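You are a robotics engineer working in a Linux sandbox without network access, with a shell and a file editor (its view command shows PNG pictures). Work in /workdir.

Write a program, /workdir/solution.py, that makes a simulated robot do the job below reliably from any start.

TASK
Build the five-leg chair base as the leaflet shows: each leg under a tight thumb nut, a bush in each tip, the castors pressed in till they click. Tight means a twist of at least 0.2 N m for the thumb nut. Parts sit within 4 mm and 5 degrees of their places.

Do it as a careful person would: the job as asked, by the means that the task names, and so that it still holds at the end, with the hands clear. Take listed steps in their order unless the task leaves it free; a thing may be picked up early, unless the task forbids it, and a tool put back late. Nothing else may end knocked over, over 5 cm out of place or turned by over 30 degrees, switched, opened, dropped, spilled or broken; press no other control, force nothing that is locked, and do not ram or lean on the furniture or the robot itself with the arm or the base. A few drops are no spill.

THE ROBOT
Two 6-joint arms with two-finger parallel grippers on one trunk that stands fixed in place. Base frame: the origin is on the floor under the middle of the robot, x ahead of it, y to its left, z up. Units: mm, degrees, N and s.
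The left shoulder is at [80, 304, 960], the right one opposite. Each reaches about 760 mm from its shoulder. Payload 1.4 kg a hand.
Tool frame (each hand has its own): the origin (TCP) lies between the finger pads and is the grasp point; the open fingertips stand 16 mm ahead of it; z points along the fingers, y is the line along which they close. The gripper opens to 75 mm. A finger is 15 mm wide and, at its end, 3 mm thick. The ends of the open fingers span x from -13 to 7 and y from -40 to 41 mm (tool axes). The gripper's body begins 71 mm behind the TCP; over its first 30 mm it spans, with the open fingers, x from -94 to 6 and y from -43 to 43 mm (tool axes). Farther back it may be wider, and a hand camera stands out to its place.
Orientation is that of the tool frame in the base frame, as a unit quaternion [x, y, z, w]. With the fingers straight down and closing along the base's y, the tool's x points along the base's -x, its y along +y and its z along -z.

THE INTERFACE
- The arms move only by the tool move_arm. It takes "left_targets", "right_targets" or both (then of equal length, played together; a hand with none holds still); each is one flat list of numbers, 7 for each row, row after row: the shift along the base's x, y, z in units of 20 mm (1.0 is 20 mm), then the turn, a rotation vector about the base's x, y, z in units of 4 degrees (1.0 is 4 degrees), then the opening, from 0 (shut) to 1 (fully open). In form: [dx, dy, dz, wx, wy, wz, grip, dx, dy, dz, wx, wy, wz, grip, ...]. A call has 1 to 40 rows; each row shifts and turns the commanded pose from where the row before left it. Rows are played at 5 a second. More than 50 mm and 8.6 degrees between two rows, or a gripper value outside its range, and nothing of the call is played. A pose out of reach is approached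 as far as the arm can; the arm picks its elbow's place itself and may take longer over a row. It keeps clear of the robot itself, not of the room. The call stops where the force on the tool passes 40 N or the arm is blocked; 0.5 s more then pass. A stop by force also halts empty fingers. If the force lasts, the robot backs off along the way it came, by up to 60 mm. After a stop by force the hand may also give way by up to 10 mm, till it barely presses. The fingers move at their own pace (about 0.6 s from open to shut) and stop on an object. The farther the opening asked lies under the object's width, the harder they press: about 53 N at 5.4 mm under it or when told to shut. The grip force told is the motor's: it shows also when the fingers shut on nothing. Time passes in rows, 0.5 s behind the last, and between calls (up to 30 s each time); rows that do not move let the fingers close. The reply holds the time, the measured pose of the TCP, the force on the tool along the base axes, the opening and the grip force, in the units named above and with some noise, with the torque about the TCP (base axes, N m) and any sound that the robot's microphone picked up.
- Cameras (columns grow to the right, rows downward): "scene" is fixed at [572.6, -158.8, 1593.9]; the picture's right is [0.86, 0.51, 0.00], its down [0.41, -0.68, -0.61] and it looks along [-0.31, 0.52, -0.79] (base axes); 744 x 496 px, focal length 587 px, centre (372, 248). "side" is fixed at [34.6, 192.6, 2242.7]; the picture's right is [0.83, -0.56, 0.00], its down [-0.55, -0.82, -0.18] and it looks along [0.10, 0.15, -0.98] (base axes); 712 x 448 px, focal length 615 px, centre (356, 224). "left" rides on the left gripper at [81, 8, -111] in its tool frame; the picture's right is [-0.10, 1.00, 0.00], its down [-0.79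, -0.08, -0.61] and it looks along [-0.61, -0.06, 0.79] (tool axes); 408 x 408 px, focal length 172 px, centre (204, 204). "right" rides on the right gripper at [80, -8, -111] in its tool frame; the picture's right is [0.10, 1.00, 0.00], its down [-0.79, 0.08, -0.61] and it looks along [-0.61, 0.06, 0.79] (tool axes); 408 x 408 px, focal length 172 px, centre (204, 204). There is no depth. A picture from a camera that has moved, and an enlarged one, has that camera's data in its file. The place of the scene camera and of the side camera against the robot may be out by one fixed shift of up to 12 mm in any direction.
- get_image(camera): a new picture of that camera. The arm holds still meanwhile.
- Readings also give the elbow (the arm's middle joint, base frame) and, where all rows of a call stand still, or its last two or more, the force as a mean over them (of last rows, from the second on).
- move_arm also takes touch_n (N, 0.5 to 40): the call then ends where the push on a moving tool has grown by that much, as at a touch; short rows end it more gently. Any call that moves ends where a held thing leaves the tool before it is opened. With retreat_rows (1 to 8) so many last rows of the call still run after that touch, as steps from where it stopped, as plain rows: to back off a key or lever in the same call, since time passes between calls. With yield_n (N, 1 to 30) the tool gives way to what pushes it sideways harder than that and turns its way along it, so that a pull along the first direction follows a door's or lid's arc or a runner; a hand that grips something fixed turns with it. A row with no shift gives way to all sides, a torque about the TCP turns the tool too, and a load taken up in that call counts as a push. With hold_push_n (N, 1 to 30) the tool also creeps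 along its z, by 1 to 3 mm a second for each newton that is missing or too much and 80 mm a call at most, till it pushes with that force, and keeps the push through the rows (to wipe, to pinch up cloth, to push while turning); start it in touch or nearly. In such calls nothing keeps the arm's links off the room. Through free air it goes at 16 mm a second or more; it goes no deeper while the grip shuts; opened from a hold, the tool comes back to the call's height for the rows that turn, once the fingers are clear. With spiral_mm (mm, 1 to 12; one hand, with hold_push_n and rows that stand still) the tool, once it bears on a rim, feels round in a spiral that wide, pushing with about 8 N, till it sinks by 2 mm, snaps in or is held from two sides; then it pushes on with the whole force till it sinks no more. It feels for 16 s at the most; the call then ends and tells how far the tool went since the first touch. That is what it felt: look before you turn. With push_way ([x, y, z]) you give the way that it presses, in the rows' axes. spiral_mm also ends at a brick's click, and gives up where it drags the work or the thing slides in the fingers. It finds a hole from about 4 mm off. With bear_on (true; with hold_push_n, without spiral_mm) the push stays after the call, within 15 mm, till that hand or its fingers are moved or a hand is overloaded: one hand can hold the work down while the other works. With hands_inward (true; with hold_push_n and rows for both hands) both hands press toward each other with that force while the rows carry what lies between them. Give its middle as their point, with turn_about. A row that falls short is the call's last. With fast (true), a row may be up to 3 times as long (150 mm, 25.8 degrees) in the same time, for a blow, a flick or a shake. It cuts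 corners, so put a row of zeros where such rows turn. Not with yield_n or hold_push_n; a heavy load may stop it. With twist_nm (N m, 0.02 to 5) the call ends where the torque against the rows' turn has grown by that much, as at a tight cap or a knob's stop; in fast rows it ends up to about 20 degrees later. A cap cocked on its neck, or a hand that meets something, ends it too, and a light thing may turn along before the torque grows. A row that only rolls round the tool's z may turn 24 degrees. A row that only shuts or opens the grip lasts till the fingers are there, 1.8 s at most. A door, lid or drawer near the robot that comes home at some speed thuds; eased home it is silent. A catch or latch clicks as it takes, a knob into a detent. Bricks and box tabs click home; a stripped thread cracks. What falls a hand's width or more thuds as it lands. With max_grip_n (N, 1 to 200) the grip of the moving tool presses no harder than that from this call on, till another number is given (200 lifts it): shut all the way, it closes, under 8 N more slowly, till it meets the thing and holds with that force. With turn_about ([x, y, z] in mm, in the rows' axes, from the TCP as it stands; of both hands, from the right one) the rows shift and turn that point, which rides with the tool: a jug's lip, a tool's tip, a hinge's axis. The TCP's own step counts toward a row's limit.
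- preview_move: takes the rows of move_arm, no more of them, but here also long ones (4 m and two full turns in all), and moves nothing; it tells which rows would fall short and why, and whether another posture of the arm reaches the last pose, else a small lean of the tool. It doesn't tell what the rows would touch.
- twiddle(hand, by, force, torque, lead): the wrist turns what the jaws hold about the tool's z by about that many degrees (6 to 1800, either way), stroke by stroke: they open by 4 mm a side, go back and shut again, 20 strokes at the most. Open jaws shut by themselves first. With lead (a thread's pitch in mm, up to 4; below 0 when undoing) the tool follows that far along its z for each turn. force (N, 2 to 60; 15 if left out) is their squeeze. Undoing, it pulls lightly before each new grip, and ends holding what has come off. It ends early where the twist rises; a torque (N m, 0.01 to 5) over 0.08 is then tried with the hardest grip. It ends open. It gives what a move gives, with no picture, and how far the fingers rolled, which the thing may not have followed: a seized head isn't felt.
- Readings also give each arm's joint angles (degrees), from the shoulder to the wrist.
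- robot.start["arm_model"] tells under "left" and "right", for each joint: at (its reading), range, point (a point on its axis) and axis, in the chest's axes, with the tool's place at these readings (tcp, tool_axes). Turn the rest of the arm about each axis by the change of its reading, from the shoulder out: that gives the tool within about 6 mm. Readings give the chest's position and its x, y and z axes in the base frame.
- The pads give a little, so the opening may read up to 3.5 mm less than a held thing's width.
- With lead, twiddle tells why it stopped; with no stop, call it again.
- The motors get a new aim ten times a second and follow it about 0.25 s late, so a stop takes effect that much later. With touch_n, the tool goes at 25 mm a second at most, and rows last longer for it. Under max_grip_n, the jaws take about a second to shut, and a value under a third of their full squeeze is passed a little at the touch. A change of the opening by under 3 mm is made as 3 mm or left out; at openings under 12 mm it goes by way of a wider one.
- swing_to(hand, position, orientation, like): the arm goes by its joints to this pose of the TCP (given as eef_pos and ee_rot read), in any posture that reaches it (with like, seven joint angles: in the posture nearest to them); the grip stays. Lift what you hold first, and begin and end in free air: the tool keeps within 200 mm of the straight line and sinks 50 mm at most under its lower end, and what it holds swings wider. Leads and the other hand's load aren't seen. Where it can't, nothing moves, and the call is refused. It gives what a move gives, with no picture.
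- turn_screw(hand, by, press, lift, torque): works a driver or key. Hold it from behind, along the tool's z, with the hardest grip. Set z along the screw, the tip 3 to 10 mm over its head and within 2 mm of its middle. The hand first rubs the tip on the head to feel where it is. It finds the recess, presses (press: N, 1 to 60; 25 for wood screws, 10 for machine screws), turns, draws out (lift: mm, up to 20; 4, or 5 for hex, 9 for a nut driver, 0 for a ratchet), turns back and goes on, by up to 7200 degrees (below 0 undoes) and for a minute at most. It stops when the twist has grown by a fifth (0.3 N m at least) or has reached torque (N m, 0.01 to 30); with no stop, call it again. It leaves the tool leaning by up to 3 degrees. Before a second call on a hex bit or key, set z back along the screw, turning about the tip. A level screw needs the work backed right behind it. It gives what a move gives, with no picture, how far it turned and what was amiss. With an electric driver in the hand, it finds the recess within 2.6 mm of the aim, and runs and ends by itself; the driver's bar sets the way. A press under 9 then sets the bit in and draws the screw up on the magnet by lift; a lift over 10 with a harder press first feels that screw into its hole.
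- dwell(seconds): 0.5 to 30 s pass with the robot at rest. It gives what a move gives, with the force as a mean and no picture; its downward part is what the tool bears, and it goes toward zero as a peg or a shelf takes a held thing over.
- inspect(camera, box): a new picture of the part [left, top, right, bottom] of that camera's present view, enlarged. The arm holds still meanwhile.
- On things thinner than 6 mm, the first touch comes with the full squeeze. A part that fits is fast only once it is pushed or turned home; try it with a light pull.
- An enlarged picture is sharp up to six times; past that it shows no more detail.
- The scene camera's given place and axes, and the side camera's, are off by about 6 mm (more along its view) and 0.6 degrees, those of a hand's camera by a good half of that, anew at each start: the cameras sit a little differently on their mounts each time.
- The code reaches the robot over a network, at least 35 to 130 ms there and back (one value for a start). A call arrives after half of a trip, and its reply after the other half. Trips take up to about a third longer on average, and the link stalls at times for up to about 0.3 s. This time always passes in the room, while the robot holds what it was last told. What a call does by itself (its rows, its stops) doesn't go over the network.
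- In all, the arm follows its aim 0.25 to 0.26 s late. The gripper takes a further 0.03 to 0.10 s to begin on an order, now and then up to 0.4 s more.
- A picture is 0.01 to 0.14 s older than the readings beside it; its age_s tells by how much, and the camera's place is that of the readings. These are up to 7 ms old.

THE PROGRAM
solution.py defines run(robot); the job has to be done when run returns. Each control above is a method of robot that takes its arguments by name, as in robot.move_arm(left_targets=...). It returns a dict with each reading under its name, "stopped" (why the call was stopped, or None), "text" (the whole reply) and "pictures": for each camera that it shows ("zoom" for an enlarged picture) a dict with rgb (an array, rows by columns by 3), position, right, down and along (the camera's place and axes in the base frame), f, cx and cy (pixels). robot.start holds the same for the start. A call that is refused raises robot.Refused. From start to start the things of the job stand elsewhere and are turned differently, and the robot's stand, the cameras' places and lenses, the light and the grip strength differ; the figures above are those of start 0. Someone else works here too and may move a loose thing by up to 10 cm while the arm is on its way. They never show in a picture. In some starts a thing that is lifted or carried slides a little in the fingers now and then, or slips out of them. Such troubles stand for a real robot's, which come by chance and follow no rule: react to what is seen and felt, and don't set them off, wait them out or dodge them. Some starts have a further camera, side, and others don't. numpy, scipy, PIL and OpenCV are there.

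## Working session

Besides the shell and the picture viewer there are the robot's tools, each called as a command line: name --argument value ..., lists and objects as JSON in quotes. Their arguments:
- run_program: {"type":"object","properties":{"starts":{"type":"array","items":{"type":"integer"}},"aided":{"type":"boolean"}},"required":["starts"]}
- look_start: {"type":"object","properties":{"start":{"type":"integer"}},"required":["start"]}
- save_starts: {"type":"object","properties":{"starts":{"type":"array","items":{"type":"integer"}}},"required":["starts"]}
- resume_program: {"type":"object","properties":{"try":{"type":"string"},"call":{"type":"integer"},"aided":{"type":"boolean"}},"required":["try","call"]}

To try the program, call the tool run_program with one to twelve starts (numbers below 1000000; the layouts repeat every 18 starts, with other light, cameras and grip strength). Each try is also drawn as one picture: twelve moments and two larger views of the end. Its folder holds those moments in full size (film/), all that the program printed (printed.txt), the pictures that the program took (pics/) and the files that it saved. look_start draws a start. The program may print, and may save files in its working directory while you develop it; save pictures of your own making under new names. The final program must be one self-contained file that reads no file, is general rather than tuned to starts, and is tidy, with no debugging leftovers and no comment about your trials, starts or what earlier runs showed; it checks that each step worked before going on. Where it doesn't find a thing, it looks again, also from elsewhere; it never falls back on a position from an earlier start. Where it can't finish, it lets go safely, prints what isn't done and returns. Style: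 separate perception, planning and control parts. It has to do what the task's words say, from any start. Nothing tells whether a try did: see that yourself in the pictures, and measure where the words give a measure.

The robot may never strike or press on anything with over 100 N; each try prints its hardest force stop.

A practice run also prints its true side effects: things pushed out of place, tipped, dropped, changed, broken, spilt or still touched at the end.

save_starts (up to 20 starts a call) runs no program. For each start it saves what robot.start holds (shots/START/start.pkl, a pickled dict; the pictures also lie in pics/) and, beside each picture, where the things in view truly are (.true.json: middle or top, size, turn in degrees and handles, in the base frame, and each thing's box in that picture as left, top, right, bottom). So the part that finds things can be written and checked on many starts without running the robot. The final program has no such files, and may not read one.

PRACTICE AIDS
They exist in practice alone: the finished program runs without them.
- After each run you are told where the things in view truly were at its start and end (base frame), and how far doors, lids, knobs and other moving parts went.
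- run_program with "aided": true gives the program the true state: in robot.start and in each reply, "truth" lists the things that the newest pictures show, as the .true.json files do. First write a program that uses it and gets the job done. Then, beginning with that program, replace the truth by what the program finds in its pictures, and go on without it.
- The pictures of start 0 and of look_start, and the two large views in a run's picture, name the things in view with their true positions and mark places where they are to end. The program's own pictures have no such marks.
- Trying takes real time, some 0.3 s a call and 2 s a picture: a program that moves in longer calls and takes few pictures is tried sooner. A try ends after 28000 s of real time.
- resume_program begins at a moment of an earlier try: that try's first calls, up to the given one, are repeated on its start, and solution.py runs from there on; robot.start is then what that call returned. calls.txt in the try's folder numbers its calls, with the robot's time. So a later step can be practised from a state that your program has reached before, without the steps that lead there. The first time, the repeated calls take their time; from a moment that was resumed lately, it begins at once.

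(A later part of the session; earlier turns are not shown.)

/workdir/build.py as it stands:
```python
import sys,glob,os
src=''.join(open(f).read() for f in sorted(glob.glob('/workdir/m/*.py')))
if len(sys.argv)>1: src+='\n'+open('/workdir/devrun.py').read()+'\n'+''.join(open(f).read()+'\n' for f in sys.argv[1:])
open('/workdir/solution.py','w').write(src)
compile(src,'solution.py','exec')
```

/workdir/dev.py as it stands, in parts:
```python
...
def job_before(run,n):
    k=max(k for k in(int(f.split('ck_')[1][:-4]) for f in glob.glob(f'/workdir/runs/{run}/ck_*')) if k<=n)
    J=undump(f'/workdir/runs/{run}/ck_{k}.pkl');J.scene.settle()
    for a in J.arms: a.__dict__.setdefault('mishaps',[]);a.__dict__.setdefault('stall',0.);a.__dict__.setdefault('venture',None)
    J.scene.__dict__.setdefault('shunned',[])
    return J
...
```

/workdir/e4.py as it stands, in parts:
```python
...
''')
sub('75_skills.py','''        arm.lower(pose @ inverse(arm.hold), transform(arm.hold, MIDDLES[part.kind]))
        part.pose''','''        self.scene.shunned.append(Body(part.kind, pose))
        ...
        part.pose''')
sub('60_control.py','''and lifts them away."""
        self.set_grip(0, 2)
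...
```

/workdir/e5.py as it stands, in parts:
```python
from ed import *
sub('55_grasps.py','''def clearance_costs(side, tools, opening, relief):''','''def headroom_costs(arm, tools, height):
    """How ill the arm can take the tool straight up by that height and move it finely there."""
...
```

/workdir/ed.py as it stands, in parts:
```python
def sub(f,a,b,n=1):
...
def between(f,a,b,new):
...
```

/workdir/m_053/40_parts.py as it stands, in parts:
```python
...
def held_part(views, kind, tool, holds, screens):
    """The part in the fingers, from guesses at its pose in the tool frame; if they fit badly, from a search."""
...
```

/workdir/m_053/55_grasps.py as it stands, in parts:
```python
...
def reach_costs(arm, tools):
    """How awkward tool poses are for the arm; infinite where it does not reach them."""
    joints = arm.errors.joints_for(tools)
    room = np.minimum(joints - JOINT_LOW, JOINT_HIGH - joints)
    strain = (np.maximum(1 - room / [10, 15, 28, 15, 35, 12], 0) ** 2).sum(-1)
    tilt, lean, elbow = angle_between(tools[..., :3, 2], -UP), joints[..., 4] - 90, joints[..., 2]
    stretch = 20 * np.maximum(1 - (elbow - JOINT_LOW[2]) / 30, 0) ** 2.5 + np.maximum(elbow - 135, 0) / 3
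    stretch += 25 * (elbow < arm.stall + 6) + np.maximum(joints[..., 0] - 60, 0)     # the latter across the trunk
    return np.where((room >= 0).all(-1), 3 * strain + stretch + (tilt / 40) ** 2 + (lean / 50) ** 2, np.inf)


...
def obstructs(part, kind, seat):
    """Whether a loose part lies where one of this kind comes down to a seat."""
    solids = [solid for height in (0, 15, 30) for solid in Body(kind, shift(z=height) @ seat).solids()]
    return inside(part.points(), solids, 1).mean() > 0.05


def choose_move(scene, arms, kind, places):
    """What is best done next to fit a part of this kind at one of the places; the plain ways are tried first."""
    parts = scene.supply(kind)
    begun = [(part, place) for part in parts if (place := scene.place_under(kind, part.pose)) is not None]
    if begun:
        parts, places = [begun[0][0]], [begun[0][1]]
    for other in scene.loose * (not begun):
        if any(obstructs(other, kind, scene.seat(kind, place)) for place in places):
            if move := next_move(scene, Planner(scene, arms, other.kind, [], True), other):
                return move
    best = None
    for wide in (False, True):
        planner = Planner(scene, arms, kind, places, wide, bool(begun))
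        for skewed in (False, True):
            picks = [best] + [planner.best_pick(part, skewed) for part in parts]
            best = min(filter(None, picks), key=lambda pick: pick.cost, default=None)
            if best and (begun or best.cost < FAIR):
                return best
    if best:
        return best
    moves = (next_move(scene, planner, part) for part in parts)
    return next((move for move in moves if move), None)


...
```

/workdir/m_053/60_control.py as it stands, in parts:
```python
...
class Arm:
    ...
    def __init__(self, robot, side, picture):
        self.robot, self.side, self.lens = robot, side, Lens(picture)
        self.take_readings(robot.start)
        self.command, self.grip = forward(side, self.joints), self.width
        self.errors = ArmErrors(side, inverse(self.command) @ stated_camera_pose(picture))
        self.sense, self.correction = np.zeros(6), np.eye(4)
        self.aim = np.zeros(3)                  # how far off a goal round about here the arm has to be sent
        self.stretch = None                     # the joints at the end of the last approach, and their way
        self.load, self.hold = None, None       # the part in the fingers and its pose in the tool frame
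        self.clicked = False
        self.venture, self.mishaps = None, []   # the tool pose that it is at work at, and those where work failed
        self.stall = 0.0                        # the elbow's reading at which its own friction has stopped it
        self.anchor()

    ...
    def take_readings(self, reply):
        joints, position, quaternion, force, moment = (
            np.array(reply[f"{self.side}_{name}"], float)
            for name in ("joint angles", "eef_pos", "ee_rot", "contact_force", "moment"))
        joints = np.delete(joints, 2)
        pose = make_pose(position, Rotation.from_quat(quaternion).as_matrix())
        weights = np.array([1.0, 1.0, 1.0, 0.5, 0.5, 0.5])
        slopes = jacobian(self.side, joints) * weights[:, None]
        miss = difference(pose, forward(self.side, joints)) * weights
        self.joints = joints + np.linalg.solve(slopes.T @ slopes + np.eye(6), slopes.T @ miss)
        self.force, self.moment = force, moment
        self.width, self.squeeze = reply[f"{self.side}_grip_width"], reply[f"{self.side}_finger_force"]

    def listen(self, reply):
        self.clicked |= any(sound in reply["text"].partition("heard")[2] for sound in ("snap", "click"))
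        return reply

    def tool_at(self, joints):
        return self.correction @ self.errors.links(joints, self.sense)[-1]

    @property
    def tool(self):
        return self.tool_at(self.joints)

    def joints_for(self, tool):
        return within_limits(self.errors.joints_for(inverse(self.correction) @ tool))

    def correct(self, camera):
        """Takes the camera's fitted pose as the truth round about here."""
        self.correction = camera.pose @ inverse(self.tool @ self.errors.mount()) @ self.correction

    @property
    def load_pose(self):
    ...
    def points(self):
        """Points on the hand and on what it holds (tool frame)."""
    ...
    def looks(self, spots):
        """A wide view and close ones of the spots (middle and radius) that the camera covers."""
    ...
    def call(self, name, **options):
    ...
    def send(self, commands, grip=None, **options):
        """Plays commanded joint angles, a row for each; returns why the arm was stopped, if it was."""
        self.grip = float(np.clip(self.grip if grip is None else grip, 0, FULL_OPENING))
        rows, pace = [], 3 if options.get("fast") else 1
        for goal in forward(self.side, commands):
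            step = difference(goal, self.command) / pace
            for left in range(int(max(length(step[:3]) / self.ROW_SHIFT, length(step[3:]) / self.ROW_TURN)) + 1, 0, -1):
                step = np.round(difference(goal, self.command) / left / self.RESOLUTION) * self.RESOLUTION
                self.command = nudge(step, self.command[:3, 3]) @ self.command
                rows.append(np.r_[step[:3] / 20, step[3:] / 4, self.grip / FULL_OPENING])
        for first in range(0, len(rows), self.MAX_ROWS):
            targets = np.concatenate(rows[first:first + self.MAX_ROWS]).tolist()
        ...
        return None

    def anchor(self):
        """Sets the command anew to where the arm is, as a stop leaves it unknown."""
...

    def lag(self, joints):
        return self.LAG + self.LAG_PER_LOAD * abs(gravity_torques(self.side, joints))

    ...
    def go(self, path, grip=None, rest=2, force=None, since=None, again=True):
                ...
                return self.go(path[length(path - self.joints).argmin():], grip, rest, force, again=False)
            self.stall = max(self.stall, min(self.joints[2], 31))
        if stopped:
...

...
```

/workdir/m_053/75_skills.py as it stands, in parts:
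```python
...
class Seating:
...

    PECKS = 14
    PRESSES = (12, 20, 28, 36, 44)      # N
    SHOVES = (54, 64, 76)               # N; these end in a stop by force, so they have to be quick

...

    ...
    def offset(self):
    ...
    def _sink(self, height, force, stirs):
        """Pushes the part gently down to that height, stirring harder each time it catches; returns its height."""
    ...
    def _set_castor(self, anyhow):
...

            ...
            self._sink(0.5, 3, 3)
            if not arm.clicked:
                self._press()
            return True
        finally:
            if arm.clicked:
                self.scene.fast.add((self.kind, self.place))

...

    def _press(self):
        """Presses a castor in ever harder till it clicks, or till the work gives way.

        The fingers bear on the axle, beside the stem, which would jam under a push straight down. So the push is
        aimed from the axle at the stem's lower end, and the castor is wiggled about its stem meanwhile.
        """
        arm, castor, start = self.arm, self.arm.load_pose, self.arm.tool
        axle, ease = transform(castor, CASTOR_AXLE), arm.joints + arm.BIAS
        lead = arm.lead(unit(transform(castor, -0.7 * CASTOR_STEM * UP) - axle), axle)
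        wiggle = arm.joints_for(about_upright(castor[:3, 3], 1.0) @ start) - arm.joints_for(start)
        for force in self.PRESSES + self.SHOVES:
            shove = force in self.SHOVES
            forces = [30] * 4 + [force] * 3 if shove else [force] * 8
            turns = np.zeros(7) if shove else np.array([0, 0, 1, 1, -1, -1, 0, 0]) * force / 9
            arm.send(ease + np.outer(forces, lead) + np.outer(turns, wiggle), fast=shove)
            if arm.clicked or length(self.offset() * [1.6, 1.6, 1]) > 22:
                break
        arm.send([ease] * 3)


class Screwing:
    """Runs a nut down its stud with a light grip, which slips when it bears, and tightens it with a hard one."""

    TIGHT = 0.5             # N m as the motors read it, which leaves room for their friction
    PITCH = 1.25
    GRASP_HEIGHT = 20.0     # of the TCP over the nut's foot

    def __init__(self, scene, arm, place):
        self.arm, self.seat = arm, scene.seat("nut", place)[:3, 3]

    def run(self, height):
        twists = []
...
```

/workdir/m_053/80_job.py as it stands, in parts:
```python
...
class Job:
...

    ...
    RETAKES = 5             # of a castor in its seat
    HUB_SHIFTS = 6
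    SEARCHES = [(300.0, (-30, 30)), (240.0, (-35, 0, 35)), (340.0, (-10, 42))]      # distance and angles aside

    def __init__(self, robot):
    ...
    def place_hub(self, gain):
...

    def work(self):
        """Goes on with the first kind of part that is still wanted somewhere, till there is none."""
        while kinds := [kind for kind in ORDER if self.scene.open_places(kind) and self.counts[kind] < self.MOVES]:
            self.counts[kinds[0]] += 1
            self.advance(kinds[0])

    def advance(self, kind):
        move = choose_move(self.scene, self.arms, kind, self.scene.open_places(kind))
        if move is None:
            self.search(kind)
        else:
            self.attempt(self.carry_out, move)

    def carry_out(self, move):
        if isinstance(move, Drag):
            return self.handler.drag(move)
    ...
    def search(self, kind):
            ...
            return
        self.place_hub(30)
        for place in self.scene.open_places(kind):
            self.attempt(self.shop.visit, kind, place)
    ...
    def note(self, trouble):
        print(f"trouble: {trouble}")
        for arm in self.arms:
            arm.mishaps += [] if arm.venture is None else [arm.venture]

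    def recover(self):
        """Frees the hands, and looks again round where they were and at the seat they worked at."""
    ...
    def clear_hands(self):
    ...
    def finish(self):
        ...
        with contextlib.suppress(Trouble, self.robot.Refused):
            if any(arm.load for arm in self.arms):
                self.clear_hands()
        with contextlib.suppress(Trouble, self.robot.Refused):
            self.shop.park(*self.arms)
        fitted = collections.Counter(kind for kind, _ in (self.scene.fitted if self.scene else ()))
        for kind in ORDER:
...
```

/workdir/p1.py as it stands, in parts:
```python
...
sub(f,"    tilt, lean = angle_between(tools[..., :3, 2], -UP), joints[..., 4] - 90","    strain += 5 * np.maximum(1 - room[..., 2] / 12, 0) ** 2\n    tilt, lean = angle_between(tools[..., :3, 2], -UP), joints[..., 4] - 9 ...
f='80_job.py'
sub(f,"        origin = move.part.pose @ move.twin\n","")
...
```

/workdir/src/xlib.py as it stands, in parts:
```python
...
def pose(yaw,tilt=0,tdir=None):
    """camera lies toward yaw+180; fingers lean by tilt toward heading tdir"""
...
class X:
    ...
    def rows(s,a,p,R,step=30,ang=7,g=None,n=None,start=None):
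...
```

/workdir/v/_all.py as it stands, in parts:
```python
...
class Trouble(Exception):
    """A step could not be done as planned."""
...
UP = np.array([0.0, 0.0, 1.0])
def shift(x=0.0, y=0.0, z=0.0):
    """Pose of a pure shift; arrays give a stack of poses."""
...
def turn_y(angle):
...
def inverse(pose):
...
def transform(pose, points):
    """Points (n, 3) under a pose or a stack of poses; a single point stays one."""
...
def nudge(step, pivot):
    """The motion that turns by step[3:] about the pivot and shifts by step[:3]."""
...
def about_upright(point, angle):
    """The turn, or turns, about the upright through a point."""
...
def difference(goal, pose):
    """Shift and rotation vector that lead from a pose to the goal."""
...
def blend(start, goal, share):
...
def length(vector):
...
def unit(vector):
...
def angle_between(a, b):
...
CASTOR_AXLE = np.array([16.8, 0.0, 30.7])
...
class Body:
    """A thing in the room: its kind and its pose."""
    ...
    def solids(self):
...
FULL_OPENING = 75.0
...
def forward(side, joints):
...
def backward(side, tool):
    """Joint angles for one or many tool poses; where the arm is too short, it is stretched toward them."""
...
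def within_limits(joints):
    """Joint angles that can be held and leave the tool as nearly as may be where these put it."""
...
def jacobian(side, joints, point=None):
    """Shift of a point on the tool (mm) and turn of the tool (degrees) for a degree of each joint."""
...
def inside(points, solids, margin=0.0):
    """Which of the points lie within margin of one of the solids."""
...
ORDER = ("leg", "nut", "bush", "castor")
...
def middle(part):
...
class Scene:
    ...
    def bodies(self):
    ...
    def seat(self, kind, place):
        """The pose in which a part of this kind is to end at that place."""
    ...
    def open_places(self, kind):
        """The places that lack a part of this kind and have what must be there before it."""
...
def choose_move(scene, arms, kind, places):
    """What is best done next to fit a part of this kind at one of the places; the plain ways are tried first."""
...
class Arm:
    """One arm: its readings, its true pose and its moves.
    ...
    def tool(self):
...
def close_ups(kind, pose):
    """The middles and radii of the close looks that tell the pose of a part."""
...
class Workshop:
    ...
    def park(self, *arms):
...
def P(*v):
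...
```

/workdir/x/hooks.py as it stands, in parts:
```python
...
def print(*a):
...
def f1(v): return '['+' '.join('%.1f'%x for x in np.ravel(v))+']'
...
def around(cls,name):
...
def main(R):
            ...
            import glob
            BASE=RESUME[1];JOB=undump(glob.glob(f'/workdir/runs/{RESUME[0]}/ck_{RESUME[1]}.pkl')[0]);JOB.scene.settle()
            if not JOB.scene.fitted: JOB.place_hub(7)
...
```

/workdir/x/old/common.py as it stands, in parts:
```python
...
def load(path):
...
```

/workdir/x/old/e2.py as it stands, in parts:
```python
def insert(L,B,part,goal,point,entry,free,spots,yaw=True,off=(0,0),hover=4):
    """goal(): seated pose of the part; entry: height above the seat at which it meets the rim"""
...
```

```bash
cd /workdir && cat ed.py && python - <<'E'
from ed import *
# 1. press
between('75_skills.py','    def _press(self):','class Screwing:','''    def _press(self):
        """Presses a castor in ever harder till it clicks, or till the work gives way.

        The fingers bear on the axle, beside the stem, which would jam under a push straight down. So the push
        slants toward the stem, and the castor is wiggled about its stem meanwhile. A hand that leans outward
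        pushes flatter than it is told, which would tip the castor; if that begins, the slant is set against it.
        """
        arm, castor, start = self.arm, self.arm.load_pose, self.arm.tool
        axle, ease = transform(castor, CASTOR_AXLE), arm.joints + arm.BIAS
        slant = self.SLANT - 0.35 * max(90 - angle_between(start[:3, 2], castor[:3, 0]), 0)
        wiggle = arm.joints_for(about_upright(castor[:3, 3], 1.0) @ start) - arm.joints_for(start)
        for force in self.PRESSES + self.SHOVES:
            shove, lead = force in self.SHOVES, arm.lead(-(castor @ turn_y(slant))[:3, 2], axle)
            forces = [30] * 4 + [force] * 3 if shove else [force] * 8
            turns = np.zeros(7) if shove else np.array([0, 0, 1, 1, -1, -1, 0, 0]) * force / 9
            arm.send(ease + np.outer(forces, lead) + np.outer(turns, wiggle), fast=shove)
            if arm.clicked or length(self.offset() * [1.6, 1.6, 1]) > 22:
                break
            if force > 25 and abs(lean := self._lean()) > 2.5:
                slant += 8 * np.sign(lean)
        arm.send([ease] * 3)

    def _lean(self):
        """How far the castor in the fingers is seen to lean toward its wheels; nothing if it does not show well."""
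        arm = self.arm
        views = arm.looks(close_ups("castor", arm.load_pose))
        castor = held_part(views, "castor", arm.tool, [arm.hold], self.scene.bodies())
        return (angle_between(castor.pose[:3, 0], UP) - 90) * (castor.support > 0.6)


''')
sub('75_skills.py','''    PRESSES = (12, 20, 28, 36, 44)      # N
''','''    SLANT = 20.0                        # of the line from a castor's axle to the lower part of its stem
    PRESSES = (12, 20, 28, 36, 44)      # N
''')
# 2. obstruction of a begun part
sub('55_grasps.py','''    for other in scene.loose * (not begun):
        if any(obstructs(other, kind, scene.seat(kind, place)) for place in places):
''','''    for other in scene.loose:
        if not (begun and other in parts) and any(obstructs(other, kind, scene.seat(kind, place)) for place in places):
''')
# 4. stalls
sub('55_grasps.py','''    stretch += 25 * (elbow < arm.stall + 6) + np.maximum(joints[..., 0] - 60, 0)     # the latter across the trunk
''','''    stretch += sum(35 * (elbow < stall + 6) for stall in arm.stalls)
    stretch += np.maximum(joints[..., 0] - 60, 0)       # across the trunk
''')
sub('60_control.py',"        self.stall = 0.0                        # the elbow's reading at which its own friction has stopped it",
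"        self.stalls = []                        # the elbow's readings at which its own friction has stopped it")
sub('60_control.py',"            self.stall = max(self.stall, min(self.joints[2], 31))","            self.stalls.append(min(self.joints[2], 31))")
E
grep -n "def held_part" -A28 m/40_parts.py; sed -i "s/a.__dict__.setdefault('stall',0.)/a.__dict__.setdefault('stalls',[])/" dev.py; sed -i "s/JOB.scene.settle()$/JOB.scene.settle();[a.__dict__.setdefault('stalls',[]) for a in JOB.arms]/" x/hooks.py; grep -n "stalls" x/hooks.py | cut -c1-80
```

```text
def sub(f,a,b,n=1):
    f='/workdir/m/'+f if '/' not in f else f
    s=open(f).read();assert a in s,(f,a);open(f,'w').write(s.replace(a,b,n))
def between(f,a,b,new):
    f='/workdir/m/'+f if '/' not in f else f
    s=open(f).read();i=s.index(a);j=s.index(b,i+1) if b else len(s);open(f,'w').write(s[:i]+new+s[j:])
205:def held_part(views, kind, tool, holds, screens):
206-    """The part in the fingers, from guesses at its pose in the tool frame; if they fit badly, from a search."""
207-    def fitted(hold, spreads):
208-        pose = tool @ hold
209-        for some in (views[:1], views[1:] if kind != "leg" else views)[:len(views)]:
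210-            part = fit_part(some, kind, pose, hinged(pinch, pose[:3, 3], spreads), screens)
211-            pose = part.pose
212-        return part
213-
214-    pinch, close = tool @ shift(z=10), views[1:] or views
215-    part = most_telling(fitted(hold, [1.5, 1, 1, 0.5, 3 if kind == "castor" else 1.5, 0.5]) for hold in holds)
216-    if kind == "castor":        # its body swings round the axle between the wheels
217-        other = castor_on(close, part.pose @ shift(*CASTOR_AXLE), screens, held=True)
218-        part = other if other.merit > part.merit + 8 else part
219-    if part.support > 0.7:
220-        return part
221-    x, z = grid(np.arange(-12, 12.1, 2.0), np.arange(-8, 8.1, 2.0))
222-    spins = np.arange(-180, 180, 6.0) if kind != "leg" else np.arange(-24, 25, 2.0)
223-    poses = pinch @ turn_y(spins) @ inverse(pinch) @ tool @ holds[0]
224-    poses = best_rated(close, kind, poses, np.c_[x, 0 * x, z] @ tool[:3, :3].T, -abs(spins[:, None]) / 15)
225-    other = most_telling(fitted(inverse(tool) @ pose, [3, 1.5, 3, 3, 5, 3]) for pose in poses)
226-    return other if other.merit > part.merit + 10 and other.support > part.support + 0.08 else part
227-
228-
229-def has_slid(first_hold, hold):
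230-    slide = difference(inverse(hold), inverse(first_hold))
231-    return length(slide[:3]) > 8 or length(slide[3:]) > 12
232-
233-
140:            BASE=RESUME[1];JOB=undump(glob.glob(f'/workdir/runs/{RESUME[0]}/
```

```bash
cd /workdir && python - <<'E'
from ed import *
between('80_job.py','    def work(self):','    def advance(self, kind):','''    def work(self):
        """Goes on with the first kind of part that is still wanted somewhere, till there is none.

        A kind that has been given up is tried anew if other parts have been fitted since.
        """
        scene, most = self.scene, -1
        while len(scene.fitted) > most:
            most = len(scene.fitted)
            for kind in ORDER:
                self.counts[kind] = self.counts[kind, "searches"] = 0
            while kinds := [kind for kind in ORDER if scene.open_places(kind) and self.counts[kind] < self.MOVES]:
                self.counts[kinds[0]] += 1
                self.advance(kinds[0])

''')
sub('80_job.py','''        self.place_hub(30)
''','''        for arm in self.arms:
            arm.stalls.clear()
        self.place_hub(30)
''')
sub('80_job.py','''            if any(arm.load for arm in self.arms):
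                self.clear_hands()
        with contextlib.suppress(Trouble, self.robot.Refused):
            self.shop.park(*self.arms)
''','''            if self.handler:
                self.clear_hands()
        if not any(arm.squeeze > 5 and arm.width > 5 for arm in self.arms):
            with contextlib.suppress(Trouble, self.robot.Refused):
                self.shop.park(*self.arms)
''')
E
sed -n 20,50p m/80_job.py; python - <<'E'
import pickle,numpy as np
log=pickle.load(open('/workdir/runs/053_start115/log.pkl','rb'))
v=np.array([(r['left_grip_width'],r['left_finger_force']) for _,_,r in log if 'left_grip_width' in r])
print(np.unique(v[:,1].round(0),return_counts=True))
E
```

```text
        self.counts = collections.Counter()

    def do(self):
        shop = self.shop
        shop.get_ready()
        self.scene, self.handler = shop.scene, Handler(shop)
        shop.survey(shop.tiles())
        self.place_hub(7)
        self.work()
        for place in PLACES:
            if ("castor", place) in self.scene.fitted:
                self.seat = "castor", place
                self.attempt(shop.visit, *self.seat)
        self.work()

    def place_hub(self, gain):
        while self.counts["hub"] < self.HUB_SHIFTS and (way := hub_goal(self.scene, gain)) is not None:
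            self.counts["hub"] += 1
            self.attempt(self.handler.shift_hub, self.shop.arms["left"], way)

    def work(self):
        """Goes on with the first kind of part that is still wanted somewhere, till there is none.

        A kind that has been given up is tried anew if other parts have been fitted since.
        """
        scene, most = self.scene, -1
        while len(scene.fitted) > most:
            most = len(scene.fitted)
            for kind in ORDER:
                self.counts[kind] = self.counts[kind, "searches"] = 0
            while kinds := [kind for kind in ORDER if scene.open_places(kind) and self.counts[kind] < self.MOVES]:
(array([ 0., 10., 11., 12., 13., 14., 15., 16., 17., 18., 36., 37., 42.,
       43., 54., 55., 56., 57.]), array([519,   3,   2,   9,   7,  48,  40,  11,   6,   5,   2,   2,   1,
         3,   6,  22, 289,   5]))
```

```bash
cd /workdir && python - <<'E'
from ed import *
sub('60_control.py',"        self.force, self.moment = force, moment\n","        self.force, self.moment, self.time = force, moment, reply[\"time_s\"]\n")
sub('80_job.py','''    HUB_SHIFTS = 6
''','''    HUB_SHIFTS = 6
    PATIENCE = 6000.0       # s, for the whole job
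''')
sub('80_job.py','''    def advance(self, kind):
''','''    def advance(self, kind):
        if self.time > self.PATIENCE:
            raise Trouble("the job takes too long")
''')
sub('80_job.py','''    def do(self):
''','''    @property
    def time(self):
        return max(arm.time for arm in self.arms)

    def do(self):
''')
sub('80_job.py','print(f"trouble: {trouble}")','print(f"trouble at {self.time:.0f} s: {trouble}")')
E
sed -i "s/\[a.__dict__.setdefault('stalls',\[\]) for a in JOB.arms\]/[(a.__dict__.setdefault('stalls',[]),a.__dict__.setdefault('time',0)) for a in JOB.arms]/" x/hooks.py
cat > t63.py <<'E'
from dev import *
for run,n,kind in (('053_start115',1189,'bush'),('053_start115',1438,'bush'),('053_start115',1563,'castor')):
    J=job_before(run,n);S=J.scene
    m=choose_move(S,J.arms,kind,S.open_places(kind))
    print(n,m and (m.part.kind,middle(m.part).round(),m.cost),[(o.kind,[round(inside(o.points(),[s for h in (0,15,30) for s in Body(kind,shift(z=h)@S.seat(kind,p)).solids()],1).mean(),2) for p in S.open_places(kind)]) for o in S.loose])
E
python t63.py
```

```text
1189 ('castor', array([641., 157., 820.]), np.float64(9.471777030103851)) [('castor', [np.float64(0.0)]), ('castor', [np.float64(0.0)]), ('bush', [np.float64(0.49)]), ('castor', [np.float64(0.05)])]
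1438 None [('bush', [np.float64(0.63)]), ('castor', [np.float64(0.04)]), ('castor', [np.float64(0.0)]), ('castor', [np.float64(0.0)])]
1563 ('castor', array([269., 267., 826.]), np.float64(51.17595864725364)) [('bush', [np.float64(0.0)]), ('castor', [np.float64(0.0)]), ('castor', [np.float64(0.63)])]
```

```bash
cd /workdir && python - <<'E'
from ed import *
sub('55_grasps.py',"solids, 1).mean() > 0.05","solids, 1).mean() > 0.02")
E
python t63.py | cut -c1-70
cat > x/p3.py <<'E'
RESUME=('053_start115',1107);TMAX=900;TRMAX=6
COUNT=[0]
@around(Seating,'_lean')
def _(old,F):
    l=old(F);P('    lean %.1f'%l,f1(F.offset()))
    return 0 if COUNT[0]==1 else l
@around(Seating,'_press')
def _(old,F):
    far=angle_between(F.arm.tool[:3,2],-UP)>30
    COUNT[0]+=far
    F.SLANT=42 if far and COUNT[0]<=2 else 20
    P('    SLANT',F.SLANT,COUNT[0]);return old(F)
E
python build.py x/hooks.py x/p3.py
```

```text
1189 ('castor', array([641., 157., 820.]), np.float64(9.47177703010385
1438 ('castor', array([641., 156., 821.]), np.float64(7.48087162334265
1563 ('castor', array([269., 267., 826.]), np.float64(51.1759586472536
```

resume_program --try "053_start115" --call 1107

```text
start 115: the program ran to its end; ended at 3470 s after 432 calls; force stops 0; side effects: none; picture: runs/058_start115/film.png
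truly, at the start (base frame, mm): base hub middle [490.0, 250.0, 779.0], turned -90.0 degrees; base leg middle [345.0, 594.0, 760.0], turned -90.0 degrees; castor bush middle [340.0, -55.0, 760.0], turned -65.0 degrees; base leg middle [409.0, 594.0, 760.0], turned -90.0 degrees; castor bush middle [401.0, -60.0, 760.0], turned -90.0 degrees; base leg middle [473.0, 594.0, 760.0], turned -90.0 degrees; castor bush middle [451.0, -75.0, 760.0], turned 129.0 degrees; base leg middle [537.0, 594.0, 760.0], turned -90.0 degrees; castor bush middle [568.0, -22.0, 760.0], turned -6.0 degrees; base leg middle [601.0, 594.0, 760.0], turned -90.0 degrees; castor bush middle [745.0, -28.0, 751.0], turned 8.0 degrees; thumb nut middle [325.0, 0.0, 757.0], turned -90.0 degrees; braked castor middle [326.0, -199.0, 772.0], turned 139.0 degrees; thumb nut middle [408.0, -15.0, 757.0], turned 179.0 degrees; braked castor middle [416.0, -130.0, 788.0], turned 0.0 degrees; thumb nut middle [490.0, -16.0, 757.0], turned -132.0 degrees
truly, at the end (base frame, mm): base hub middle [458.0, 272.0, 779.0], turned -91.0 degrees; base leg middle [432.0, 159.0, 786.0], turned -109.0 degrees; castor bush middle [414.0, 451.0, 792.0], turned 1.0 degrees; base leg middle [352.0, 273.0, 786.0], turned 179.0 degrees; base leg middle [435.0, 385.0, 786.0], turned 107.0 degrees; castor bush middle [283.0, 274.0, 792.0], turned 39.0 degrees; base leg middle [569.0, 340.0, 786.0], turned 35.0 degrees; castor bush middle [625.0, 380.0, 792.0], turned 46.0 degrees; base leg middle [567.0, 200.0, 786.0], turned -37.0 degrees; castor bush middle [724.0, 140.0, 811.0], turned 52.0 degrees; thumb nut middle [518.0, 305.0, 805.0], turned 141.0 degrees; braked castor middle [326.0, -198.0, 772.0], turned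 139.0 degrees; thumb nut middle [413.0, 272.0, 805.0], turned -148.0 degrees; braked castor middle [406.0, 80.0, 818.0], turned -109.0 degrees; thumb nut middle [452.0, 217.0, 805.0], turned -131.0 degrees; braked castor middle [714.0, 140.0, 784.0], turned 179.0 degrees
trouble at 2661 s: the castor does not sit at its place
trouble at 2799 s: the fingers missed the bush
trouble at 3238 s: the bush is not where it was
capped
not done: 1 of the 5 places lack their bush
not done: 3 of the 5 places lack their castor
```

```bash
cd /workdir; d=$(ls -d runs/* | tail -1); echo $d; cut -c1-160 $d/out.txt | grep -v "seat #\|held #\|lower #\|recheck\|grasp w" | sed 's/(left hand).*one//' | tail -120
```

```text
runs/058_start115
CK 1107 t2544 cpu1
MOVE Pick castor [309  22 766] t36 164/0.88 c16 l t4 J5+1 J6+23 el99 op67
  dest 4 [618. 173. 792.] t0 l t40 J5-16 J6-17 el69
  peck #1135 -- aside [0.6 -0.4] at [1.9 -0.6 25.6] h 20.6 19.2 end [2.3 -0.4] Fz4 el51 
  peck #1150 IN aside [0.1 -0.4] at [-0.1 -0.3 23.6] h 16.1 10.9 end [0.4 -0.0] Fz3 el81 
  sink #1151 h2.0 [-0.6 1.9 0.3 0.4 0.8] Fz2
  occupant #1156 castor 4 0.97 home [-0.1 -0.0 2.2 -0.1 -0.1 0.9] 
CK 1156 t2626 cpu10
MOVE Pick castor [632 164 825] t0 165/0.97 c21 l t40 J5-16 J6-17 el70 op67
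  sink #1162 h2.2 [0.4 2.0 0.2 -0.3 0.0] Fz0
  sink #1163 h-0.6 [-0.6 3.9 0.3 -0.0 0.2] Fz4
    SLANT 42 1
  !! move_arm #1164 stopped in row 10  []
  !! move_arm #1166 stopped in row 12  []
  !! move_arm #1168 stopped in row 9  []
    lean -0.8 [-0.8 5.3 1.6]
  !! move_arm #1172 stopped in row 9  []
  press [-5.7 7.1 5.9] 2/849.9 0/851.0 1/849.2 -0/851.0 2/846.3 0/851.1 0/852.9 -0/856.9 0/855.1
  occupant #1179 castor 4 0.24 NOT [-0.2 0.1 5.9 -0.4 -0.2 11.5] 
PRINT #1179 trouble at 2661 s: the castor does not sit at its place
  occupant #1189 castor 4 0.14 NOT [-0.0 0.2 14.1 0.0 -0.3 -148.8] 
  occupant #1192 castor 4 0.14 NOT [-0.2 -0.1 -0.9 -0.1 -0.5 118.5] 
  occupant #1195 bush 4 0.27 home [0.1 -0.0 -1.5 -0.5 0.9 0.0] 
  occupant #1198 bush 4 0.29 home [0.1 -0.0 -1.1 0.7 0.3 -0.0] 
  find [623.5 172.7] False cpu5 ['castor [708 153 756] t89 106/0.70']
survey #1208 1 missing [0, 0, 1, 0] weak []
  find [623.5 172.7] True cpu40 ['bush [445 352 815] t77 24/0.51']
survey #1218 1 missing [0, 0, 0, 0] weak ['bush [445 352 815] t77 24/0.51']
CK 1218 t2751 cpu63
MOVE Pick bush [445 352 815] t77 24/0.51 c22 l t17 J5-4 J6+15 el54 op42
CK 1221 t2785 cpu65
MOVE Pick bush [443 361 815] t77 44/0.61 c22 l t17 J5-3 J6+10 el52 op42
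PRINT #1227 trouble at 2799 s: the fingers missed the bush
  find [445.9 361.9] False cpu1 []
survey #1242 1 missing [0, 0, 1, 0] weak []
  find [445.9 361.9] True cpu41 []
survey #1252 1 missing [0, 0, 1, 0] weak []
CK 1252 t2834 cpu114
MOVE NoneType
  occupant #1255 bush 4 0.27 home [0.2 -0.3 -1.1 -0.3 0.8 -0.0] 
  occupant #1258 bush 4 0.26 home [0.2 -0.0 -1.3 0.9 0.4 0.0] 
  find [667.3 93.0] True cpu52 []
  find [377.3 89.1] True cpu56 []
  find [671.0 -187.0] True cpu21 []
  find [381.0 -190.9] True cpu54 []
  find [660.8 582.9] True cpu30 []
  find [370.8 579.1] True cpu52 []
  find [664.0 342.9] True cpu50 []
  find [374.0 339.1] True cpu48 []
survey #1328 8 missing [0, 0, 1, 0] weak ['castor [708 153 756] t89 84/0.62']
CK 1328 t3003 cpu488
MOVE NoneType
  occupant #1331 bush 4 0.26 home [0.1 -0.1 -1.4 -0.3 0.8 0.0] 
  occupant #1334 bush 4 0.27 home [0.0 -0.0 -1.1 0.8 0.2 -0.0] 
  find [667.3 93.0] True cpu63 []
  find [377.3 89.1] True cpu53 []
  find [671.0 -187.0] True cpu28 []
  find [381.0 -190.9] True cpu58 []
  find [660.8 582.9] True cpu58 []
  find [370.8 579.1] True cpu37 ['bush [280 659 751] t77 24/0.52']
  find [664.0 342.9] True cpu45 []
  find [374.0 339.1] True cpu5 []
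survey #1428 8 missing [0, 0, 0, 0] weak ['bush [280 659 751] t77 24/0.52']
CK 1428 t3200 cpu849
MOVE Pick bush [280 659 751] t77 24/0.52 c13 l t37 J5-37 J6+109 el114 op42
PRINT #1431 trouble at 3238 s: the bush is not where it was
  find [274.7 659.2] False cpu1 []
survey #1446 1 missing [0, 0, 1, 0] weak []
  find [274.7 659.2] True cpu19 []
survey #1456 1 missing [0, 0, 1, 0] weak []
CK 1456 t3271 cpu874
MOVE NoneType
  occupant #1459 bush 4 0.31 home [0.2 -0.1 -1.8 -0.6 1.1 0.0] 
  occupant #1462 bush 4 0.27 home [0.1 -0.0 -1.2 0.7 0.4 -0.0] 
  find [667.3 93.0] True cpu58 []
  find [377.3 89.1] True cpu53 []
  find [671.0 -187.0] True cpu17 []
  find [381.0 -190.9] True cpu51 []
  find [660.8 582.9] True cpu55 []
  find [370.8 579.1] True cpu39 []
  find [664.0 342.9] True cpu57 []
  find [374.0 339.1] True cpu57 []
survey #1532 8 missing [0, 0, 1, 0] weak ['castor [709 154 755] t18 82/0.63']
CK 1532 t3425 cpu1271
MOVE NoneType
CK 1532 t3425 cpu1274
MOVE Pick castor [709 154 755] t18 82/0.63 c26 l t48 J5+10 J6+13 el52 op67
CK 1535 t3459 cpu1277
PRINT #1535 capped
PRINT #1539 not done: 1 of the 5 places lack their bush
PRINT #1539 not done: 3 of the 5 places lack their castor
END t3470 cpu1277 rss396
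```

```bash
cd /workdir && python - <<'E'
from dev import *
np.set_printoptions(precision=0,suppress=True,linewidth=250)
def force(q,cmd):
    T=forward('left',q);axle=transform(T,[-1.5,0,8.]);J=jacobian('left',q,axle);J=np.r_[np.degrees(J[:3])/1000,J[3:]]
    Ke=1/(1/Arm.STIFFNESS+np.radians(np.array([.05,.05,.05,.45,.45,.45])));t=Ke*np.radians(cmd-q)
    n=np.linalg.solve(J,np.r_[0,0,0,T[:3,1]]);t=t-Ke*n*(n@t)/(n@(Ke*n));w=np.linalg.solve(J.T,t);out=unit(T[:3,2]*[1,1,0])
    return '%.0fN/%.0f°'%(length(w[:3]),np.degrees(np.arctan2(-w[:3]@out,-w[2])))
q=np.array([11.6,51.1,68.7,20,73.6,-17.7]);T=forward('left',q);axle=transform(T,[-1.5,0,8.]);out=unit(T[:3,2]*[1,1,0])
for F,s in ((20,20),(28,20),(36,20),(44,20),(28,8),(44,7)):
    d=-np.sin(np.radians(s))*out-np.cos(np.radians(s))*UP
    lead=np.degrees(np.degrees(jacobian('left',q,axle)[:3].T@(F*d))/1000/Arm.STIFFNESS);G=forward('left',q+lead)
    print(F,s,[force(q,backward('left',blend(T,G,k))) for k in np.linspace(.125,1,8)])
E
```

```text
20 20 ['3N/87°', '6N/81°', '8N/73°', '10N/64°', '11N/53°', '13N/41°', '15N/30°', '19N/20°']
28 20 ['6N/99°', '10N/93°', '13N/86°', '15N/76°', '16N/63°', '18N/49°', '21N/34°', '26N/20°']
36 20 ['9N/106°', '15N/101°', '19N/94°', '21N/84°', '22N/71°', '24N/55°', '27N/37°', '34N/20°']
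44 20 ['12N/110°', '20N/105°', '25N/99°', '27N/90°', '28N/77°', '29N/59°', '33N/39°', '41N/20°']
28 8 ['4N/89°', '8N/82°', '10N/72°', '12N/60°', '14N/46°', '17N/31°', '21N/18°', '26N/8°']
44 7 ['9N/104°', '15N/98°', '19N/90°', '21N/78°', '23N/61°', '25N/41°', '31N/22°', '41N/7°']
```

```bash
cd /workdir && python - <<'E'
from ed import *
between('60_control.py','        rows, pace = [], 3 if options.get("fast") else 1','        for first in range(0, len(rows)','''        rows, pace = [], 3 if options.get("fast") else 1
        for joints in commands:
            for goal in self._stages(joints, pace):
                step = np.round(difference(goal, self.command) / self.RESOLUTION) * self.RESOLUTION
                self.command = nudge(step, self.command[:3, 3]) @ self.command
                rows.append(np.r_[step[:3] / 20, step[3:] / 4, self.grip / FULL_OPENING])
            self.commanded = joints
''')
between('60_control.py','    def anchor(self):','    def lag(self, joints):','''    def _stages(self, joints, pace):
        """As few poses as the rows allow on the joints' line to a command; a shortcut would bend a push aside."""
        for count in itertools.count(1):
            poses = forward(self.side, np.linspace(self.commanded, joints, count + 1))
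            steps = difference(poses[1:], poses[:-1]) / pace
            if length(steps[:, :3]).max() < self.ROW_SHIFT and length(steps[:, 3:]).max() < self.ROW_TURN:
                return poses[1:]

    def anchor(self):
        """Sets the command anew to where the arm is, as a stop leaves it unknown."""
        self.commanded, ease = self.joints, within_limits(self.joints + self.BIAS)
        goal = forward(self.side, ease)
        with contextlib.suppress(self.robot.Refused):
            self.call("swing_to", hand=self.side, position=goal[:3, 3].tolist(),
                      orientation=Rotation.from_matrix(goal[:3, :3]).as_quat().tolist(),
                      like=np.insert(self.joints, 2, 0).tolist())
            self.commanded = ease
        self.command = forward(self.side, self.commanded)

''')
sub('60_control.py','''        self.command, self.grip = forward(side, self.joints), self.width
''','''        self.commanded, self.command, self.grip = self.joints, forward(side, self.joints), self.width
''')
between('75_skills.py','    def _press(self):','class Screwing:','''    def _press(self):
        """Presses a castor in ever harder till it clicks, or till the work gives way.

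        The fingers bear on the axle, beside the stem, which would jam under a push straight down. So the push
        slants toward the stem, and the castor is wiggled about its stem meanwhile. A hand that leans outward
        pushes flatter than it is told, so it is told less of a slant.
        """
        arm, castor, start = self.arm, self.arm.load_pose, self.arm.tool
        slant = self.SLANT - 0.3 * max(90 - angle_between(start[:3, 2], castor[:3, 0]), 0)
        ease, lead = arm.joints + arm.BIAS, arm.lead(-(castor @ turn_y(slant))[:3, 2], transform(castor, CASTOR_AXLE))
        wiggle = arm.joints_for(about_upright(castor[:3, 3], 1.0) @ start) - arm.joints_for(start)
        for force in self.PRESSES + self.SHOVES:
            shove = force in self.SHOVES
            forces = [20] * 3 + [force] * 3 if shove else [force] * 8
            turns = np.zeros(6) if shove else np.array([0, 0, 1, 1, -1, -1, 0, 0]) * force / 9
            arm.send(ease + np.outer(forces, lead) + np.outer(turns, wiggle), fast=shove)
            if arm.clicked or length(self.offset() * [1.6, 1.6, 1]) > 22:
                break
        arm.send([ease] * 3)

    def _right_up(self):
        """Sets a castor upright in its bush again, however it has turned in the fingers."""
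        arm = self.arm
        views = arm.looks(close_ups("castor", arm.load_pose))
        castor = held_part(views, "castor", arm.tool, [arm.hold], self.scene.bodies())
        if castor.support > 0.6:
            arm.hold = inverse(arm.tool) @ castor.pose
            self._sink(0.5, 7, 3)


''')
sub('75_skills.py','''            if not arm.clicked:
                self._press()
''','''            if not arm.clicked:
                self._press()
            if not arm.clicked:
                self._right_up()
''')
E
sed -i "s/a.__dict__.setdefault('time',0))/a.__dict__.setdefault('time',0),a.__dict__.setdefault('commanded',backward(a.side,a.command)))/" x/hooks.py
cat > x/p3.py <<'E'
RESUME=('053_start115',1107);TMAX=900;TRMAX=2
COUNT=[0]
@around(Seating,'_press')
def _(old,F):
    global TMAX
    far=angle_between(F.arm.tool[:3,2],-UP)>30
    COUNT[0]+=far
    if COUNT[0]==1: F.SLANT=33
    if COUNT[0]==2: F.PRESSES=(44,);TMAX=0
    P('    SLANT',F.SLANT,COUNT[0]);return old(F)
E
python build.py x/hooks.py x/p3.py; sed -n '/def send/,/def _stages/p' m/60_control.py
```

```text
    def send(self, commands, grip=None, **options):
        """Plays commanded joint angles, a row for each; returns why the arm was stopped, if it was."""
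        self.grip = float(np.clip(self.grip if grip is None else grip, 0, FULL_OPENING))
        rows, pace = [], 3 if options.get("fast") else 1
        for joints in commands:
            for goal in self._stages(joints, pace):
                step = np.round(difference(goal, self.command) / self.RESOLUTION) * self.RESOLUTION
                self.command = nudge(step, self.command[:3, 3]) @ self.command
                rows.append(np.r_[step[:3] / 20, step[3:] / 4, self.grip / FULL_OPENING])
            self.commanded = joints
        for first in range(0, len(rows), self.MAX_ROWS):
            targets = np.concatenate(rows[first:first + self.MAX_ROWS]).tolist()
            reply = self.call("move_arm", **{f"{self.side}_targets": targets}, **options)
            if stopped := reply["stopped"] or "out of reach" in reply["text"] and "sent out of its reach":
                self.anchor()
                if self.load and "left the tool" in stopped:
                    raise Trouble(f"the {self.load.kind} slipped out of the fingers")
                return stopped
        return None

    def _stages(self, joints, pace):
```

resume_program --try "053_start115" --call 1107

```text
start 115: the program ran to its end; ended at 2931 s after 218 calls; force stops 0; side effects: none; picture: runs/059_start115/film.png
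truly, at the start (base frame, mm): base hub middle [490.0, 250.0, 779.0], turned -90.0 degrees; base leg middle [345.0, 594.0, 760.0], turned -90.0 degrees; castor bush middle [340.0, -55.0, 760.0], turned -65.0 degrees; base leg middle [409.0, 594.0, 760.0], turned -90.0 degrees; castor bush middle [401.0, -60.0, 760.0], turned -90.0 degrees; base leg middle [473.0, 594.0, 760.0], turned -90.0 degrees; castor bush middle [451.0, -75.0, 760.0], turned 129.0 degrees; base leg middle [537.0, 594.0, 760.0], turned -90.0 degrees; castor bush middle [568.0, -22.0, 760.0], turned -6.0 degrees; base leg middle [601.0, 594.0, 760.0], turned -90.0 degrees; castor bush middle [745.0, -28.0, 751.0], turned 8.0 degrees; thumb nut middle [325.0, 0.0, 757.0], turned -90.0 degrees; braked castor middle [326.0, -199.0, 772.0], turned 139.0 degrees; thumb nut middle [408.0, -15.0, 757.0], turned 179.0 degrees; braked castor middle [416.0, -130.0, 788.0], turned 0.0 degrees; thumb nut middle [490.0, -16.0, 757.0], turned -132.0 degrees
truly, at the end (base frame, mm): base hub middle [458.0, 272.0, 779.0], turned -91.0 degrees; base leg middle [433.0, 159.0, 786.0], turned -109.0 degrees; castor bush middle [414.0, 451.0, 792.0], turned 1.0 degrees; base leg middle [352.0, 273.0, 786.0], turned 179.0 degrees; base leg middle [435.0, 385.0, 786.0], turned 107.0 degrees; castor bush middle [283.0, 274.0, 792.0], turned 35.0 degrees; base leg middle [569.0, 340.0, 786.0], turned 35.0 degrees; castor bush middle [625.0, 380.0, 792.0], turned 35.0 degrees; base leg middle [567.0, 201.0, 786.0], turned -37.0 degrees; castor bush middle [622.0, 159.0, 792.0], turned 71.0 degrees; thumb nut middle [518.0, 305.0, 805.0], turned 141.0 degrees; braked castor middle [636.0, 388.0, 818.0], turned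 36.0 degrees; thumb nut middle [413.0, 272.0, 805.0], turned -148.0 degrees; braked castor middle [406.0, 80.0, 818.0], turned -109.0 degrees; thumb nut middle [453.0, 217.0, 805.0], turned -131.0 degrees; braked castor middle [269.0, 275.0, 818.0], turned 179.0 degrees
```

```bash
cd /workdir; d=$(ls -d runs/* | tail -1); echo $d; cut -c1-160 $d/out.txt | grep -v "seat #\|held #\|lower #\|recheck\|grasp w" | sed 's/(left hand).*one//' | tail -70
```

```text
runs/059_start115
CK 1107 t2544 cpu1
MOVE Pick castor [309  22 766] t36 164/0.88 c16 l t4 J5+1 J6+23 el99 op67
  dest 2 [277. 281. 792.] t0 l t32 J5-33 J6-96 el139
  peck #1137 IN aside [-0.0 -0.7] at [0.2 -0.1 23.0] h 18.9 14.1 9.1 end [0.0 0.4] Fz2 el135 
  sink #1138 h2.8 [-1.2 1.6 0.6 0.5 -0.1] Fz3
  occupant #1143 castor 2 0.96 NOT [-0.1 0.5 2.2 -0.3 0.4 90.3] 
CK 1143 t2602 cpu10
MOVE Pick castor [278 266 826] t0 148/0.96 c55 l t0 J5-1 J6-67 el138 op67
  sink #1148 h2.2 [0.4 1.4 -0.4 0.2 -0.0] Fz1
  occupant #1155 castor 2 0.90 NOT [0.2 0.2 3.2 0.2 0.3 42.7] 
CK 1155 t2623 cpu12
MOVE Pick castor [266 270 826] t0 165/0.90 c46 l t10 J5-7 J6+41 el130 op67
  sink #1160 h3.2 [-0.4 1.2 0.3 0.5 -0.0] Fz-0
  sink #1163 h2.1 [1.4 1.3 0.2 -0.1 0.3] Fz6
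    SLANT 20.0 0
  !! move_arm #1167 stopped in row 8  ['heard: snap']
  press [1.1 1.2 1.5] 11/838.9 16/838.2 21/837.2 4/838.1 1/839.1 -0/839.2
  occupant #1174 castor 2 0.86 home [0.2 0.5 1.2 0.0 0.0 -0.8] 
CK 1174 t2659 cpu14
MOVE Pick castor [ 572 -124  794] t4 166/0.91 c29 r t26 J5+11 J6+29 el65 op67
  dest None [319.   6. 756.] t47 r t18 J5-17 J6+43 el62
CK 1195 t2701 cpu19
MOVE Pick castor [355  -6 766] t47 177/0.93 c16 l t7 J5-4 J6+30 el63 op67
  dest 4 [619. 172. 792.] t0 l t40 J5-16 J6-18 el69
  peck #1225 -- aside [0.6 -0.4] at [1.1 -0.2 24.0] h 22.2 19.9 17.7 end [5.5 -0.9] Fz5 el64 
  peck #1241 IN aside [0.1 -0.4] at [-0.1 -1.0 21.7] h 16.0 11.3 end [-0.5 1.0] Fz3 el90 
  sink #1242 h2.8 [-2.2 2.3 0.4 0.4 0.5] Fz1
  occupant #1247 castor 4 0.96 home [-0.6 0.6 2.1 -0.3 -0.4 0.3] 
CK 1247 t2786 cpu30
MOVE Pick castor [632 165 825] t1 161/0.96 c22 l t41 J5-17 J6-17 el70 op67
  sink #1252 h2.1 [0.1 2.7 -0.2 -0.5 0.0] Fz1
  sink #1253 h-0.5 [-0.9 4.0 -0.1 0.2 0.1] Fz3
    SLANT 33 1
  !! move_arm #1254 stopped in row 10  []
  !! move_arm #1256 stopped in row 12  []
  !! move_arm #1258 stopped in row 14  ['heard: snap']
  press [-0.7 4.8 0.6] 2/849.4 0/850.7 3/847.7 -0/850.7 3/845.2 -1/849.1 -0/849.5
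  occupant #1265 castor 4 0.95 home [-0.1 0.4 1.3 -0.4 -0.1 1.0] 
CK 1265 t2814 cpu32
MOVE Pick castor [ 313 -198  761] t85 148/0.79 c34 r t21 J5-20 J6-30 el134 op67
  dest None [334.  26. 756.] t47 r t23 J5+21 J6-103 el96
CK 1284 t2856 cpu39
MOVE Pick castor [362  10 767] t47 175/0.82 c17 l t7 J5-2 J6+15 el62 op67
  dest 0 [618. 395. 792.] t0 l t40 J5+18 J6+26 el71
  peck #1311 IN aside [0.6 0.4] at [0.0 0.8 23.5] h 16.7 9.6 end [-1.2 0.4] Fz1 el68 
  sink #1312 h1.4 [-1.7 0.0 0.1 0.0 0.3] Fz-0
  sink #1313 h0.2 [-1.4 -0.8 0.1 -0.0 0.3] Fz5
    SLANT 20.0 2
  !! move_arm #1314 stopped in row 7  ['heard: snap']
  press [-0.7 -0.4 1.1] 4/842.3 0/849.3 -1/849.7
  occupant #1321 castor 0 0.96 home [-0.2 -0.0 1.2 -0.1 -0.3 0.8] 
END t2931 cpu46 rss321
```

```bash
cd /workdir && rm -rf m_060 && cp -r m m_060 && python build.py && awk 'length>120' solution.py | wc -l && grep -n "print(\|open(\|import " solution.py && python -c "import solution" && wc -l solution.py && sed -n 1,21p solution.py; free -m | head -2; df -h /workdir | tail -1
```

```text
0
7:import collections
8:import contextlib
9:import copy
10:import functools
11:import itertools
13:import cv2
14:import numpy as np
15:from scipy import ndimage
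16:from scipy.spatial.transform import Rotation
3074:            print("not done: a castor is in and has been pressed, but it was not heard to click")
3118:        print(f"trouble at {self.time:.0f} s: {trouble}")
3156:                print(f"not done: {len(PLACES) - fitted[kind]} of the {len(PLACES)} places lack their {kind}")
3159:                print(f"not done: a {kind} is in, but turned by {abs(swing):.0f} degrees")
3167:        print(f"gave up: {trouble}")
3168 solution.py
"""Builds the five-leg chair base: legs, thumb nuts, bushes, castors.

Lengths are in mm and angles in degrees. A pose is a 4 x 4 matrix in the base
frame. The file has these parts: geometry, models, perception, planning,
control and the job itself.
"""
import collections
import contextlib
import copy
import functools
import itertools

import cv2
import numpy as np
from scipy import ndimage
from scipy.spatial.transform import Rotation


class Trouble(Exception):
    """A step could not be done as planned."""

               total        used        free      shared  buff/cache   available
Mem:            3984         391        3471          13         395        3593
/dev/vda        252G  8.4G   73G  11% /
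```

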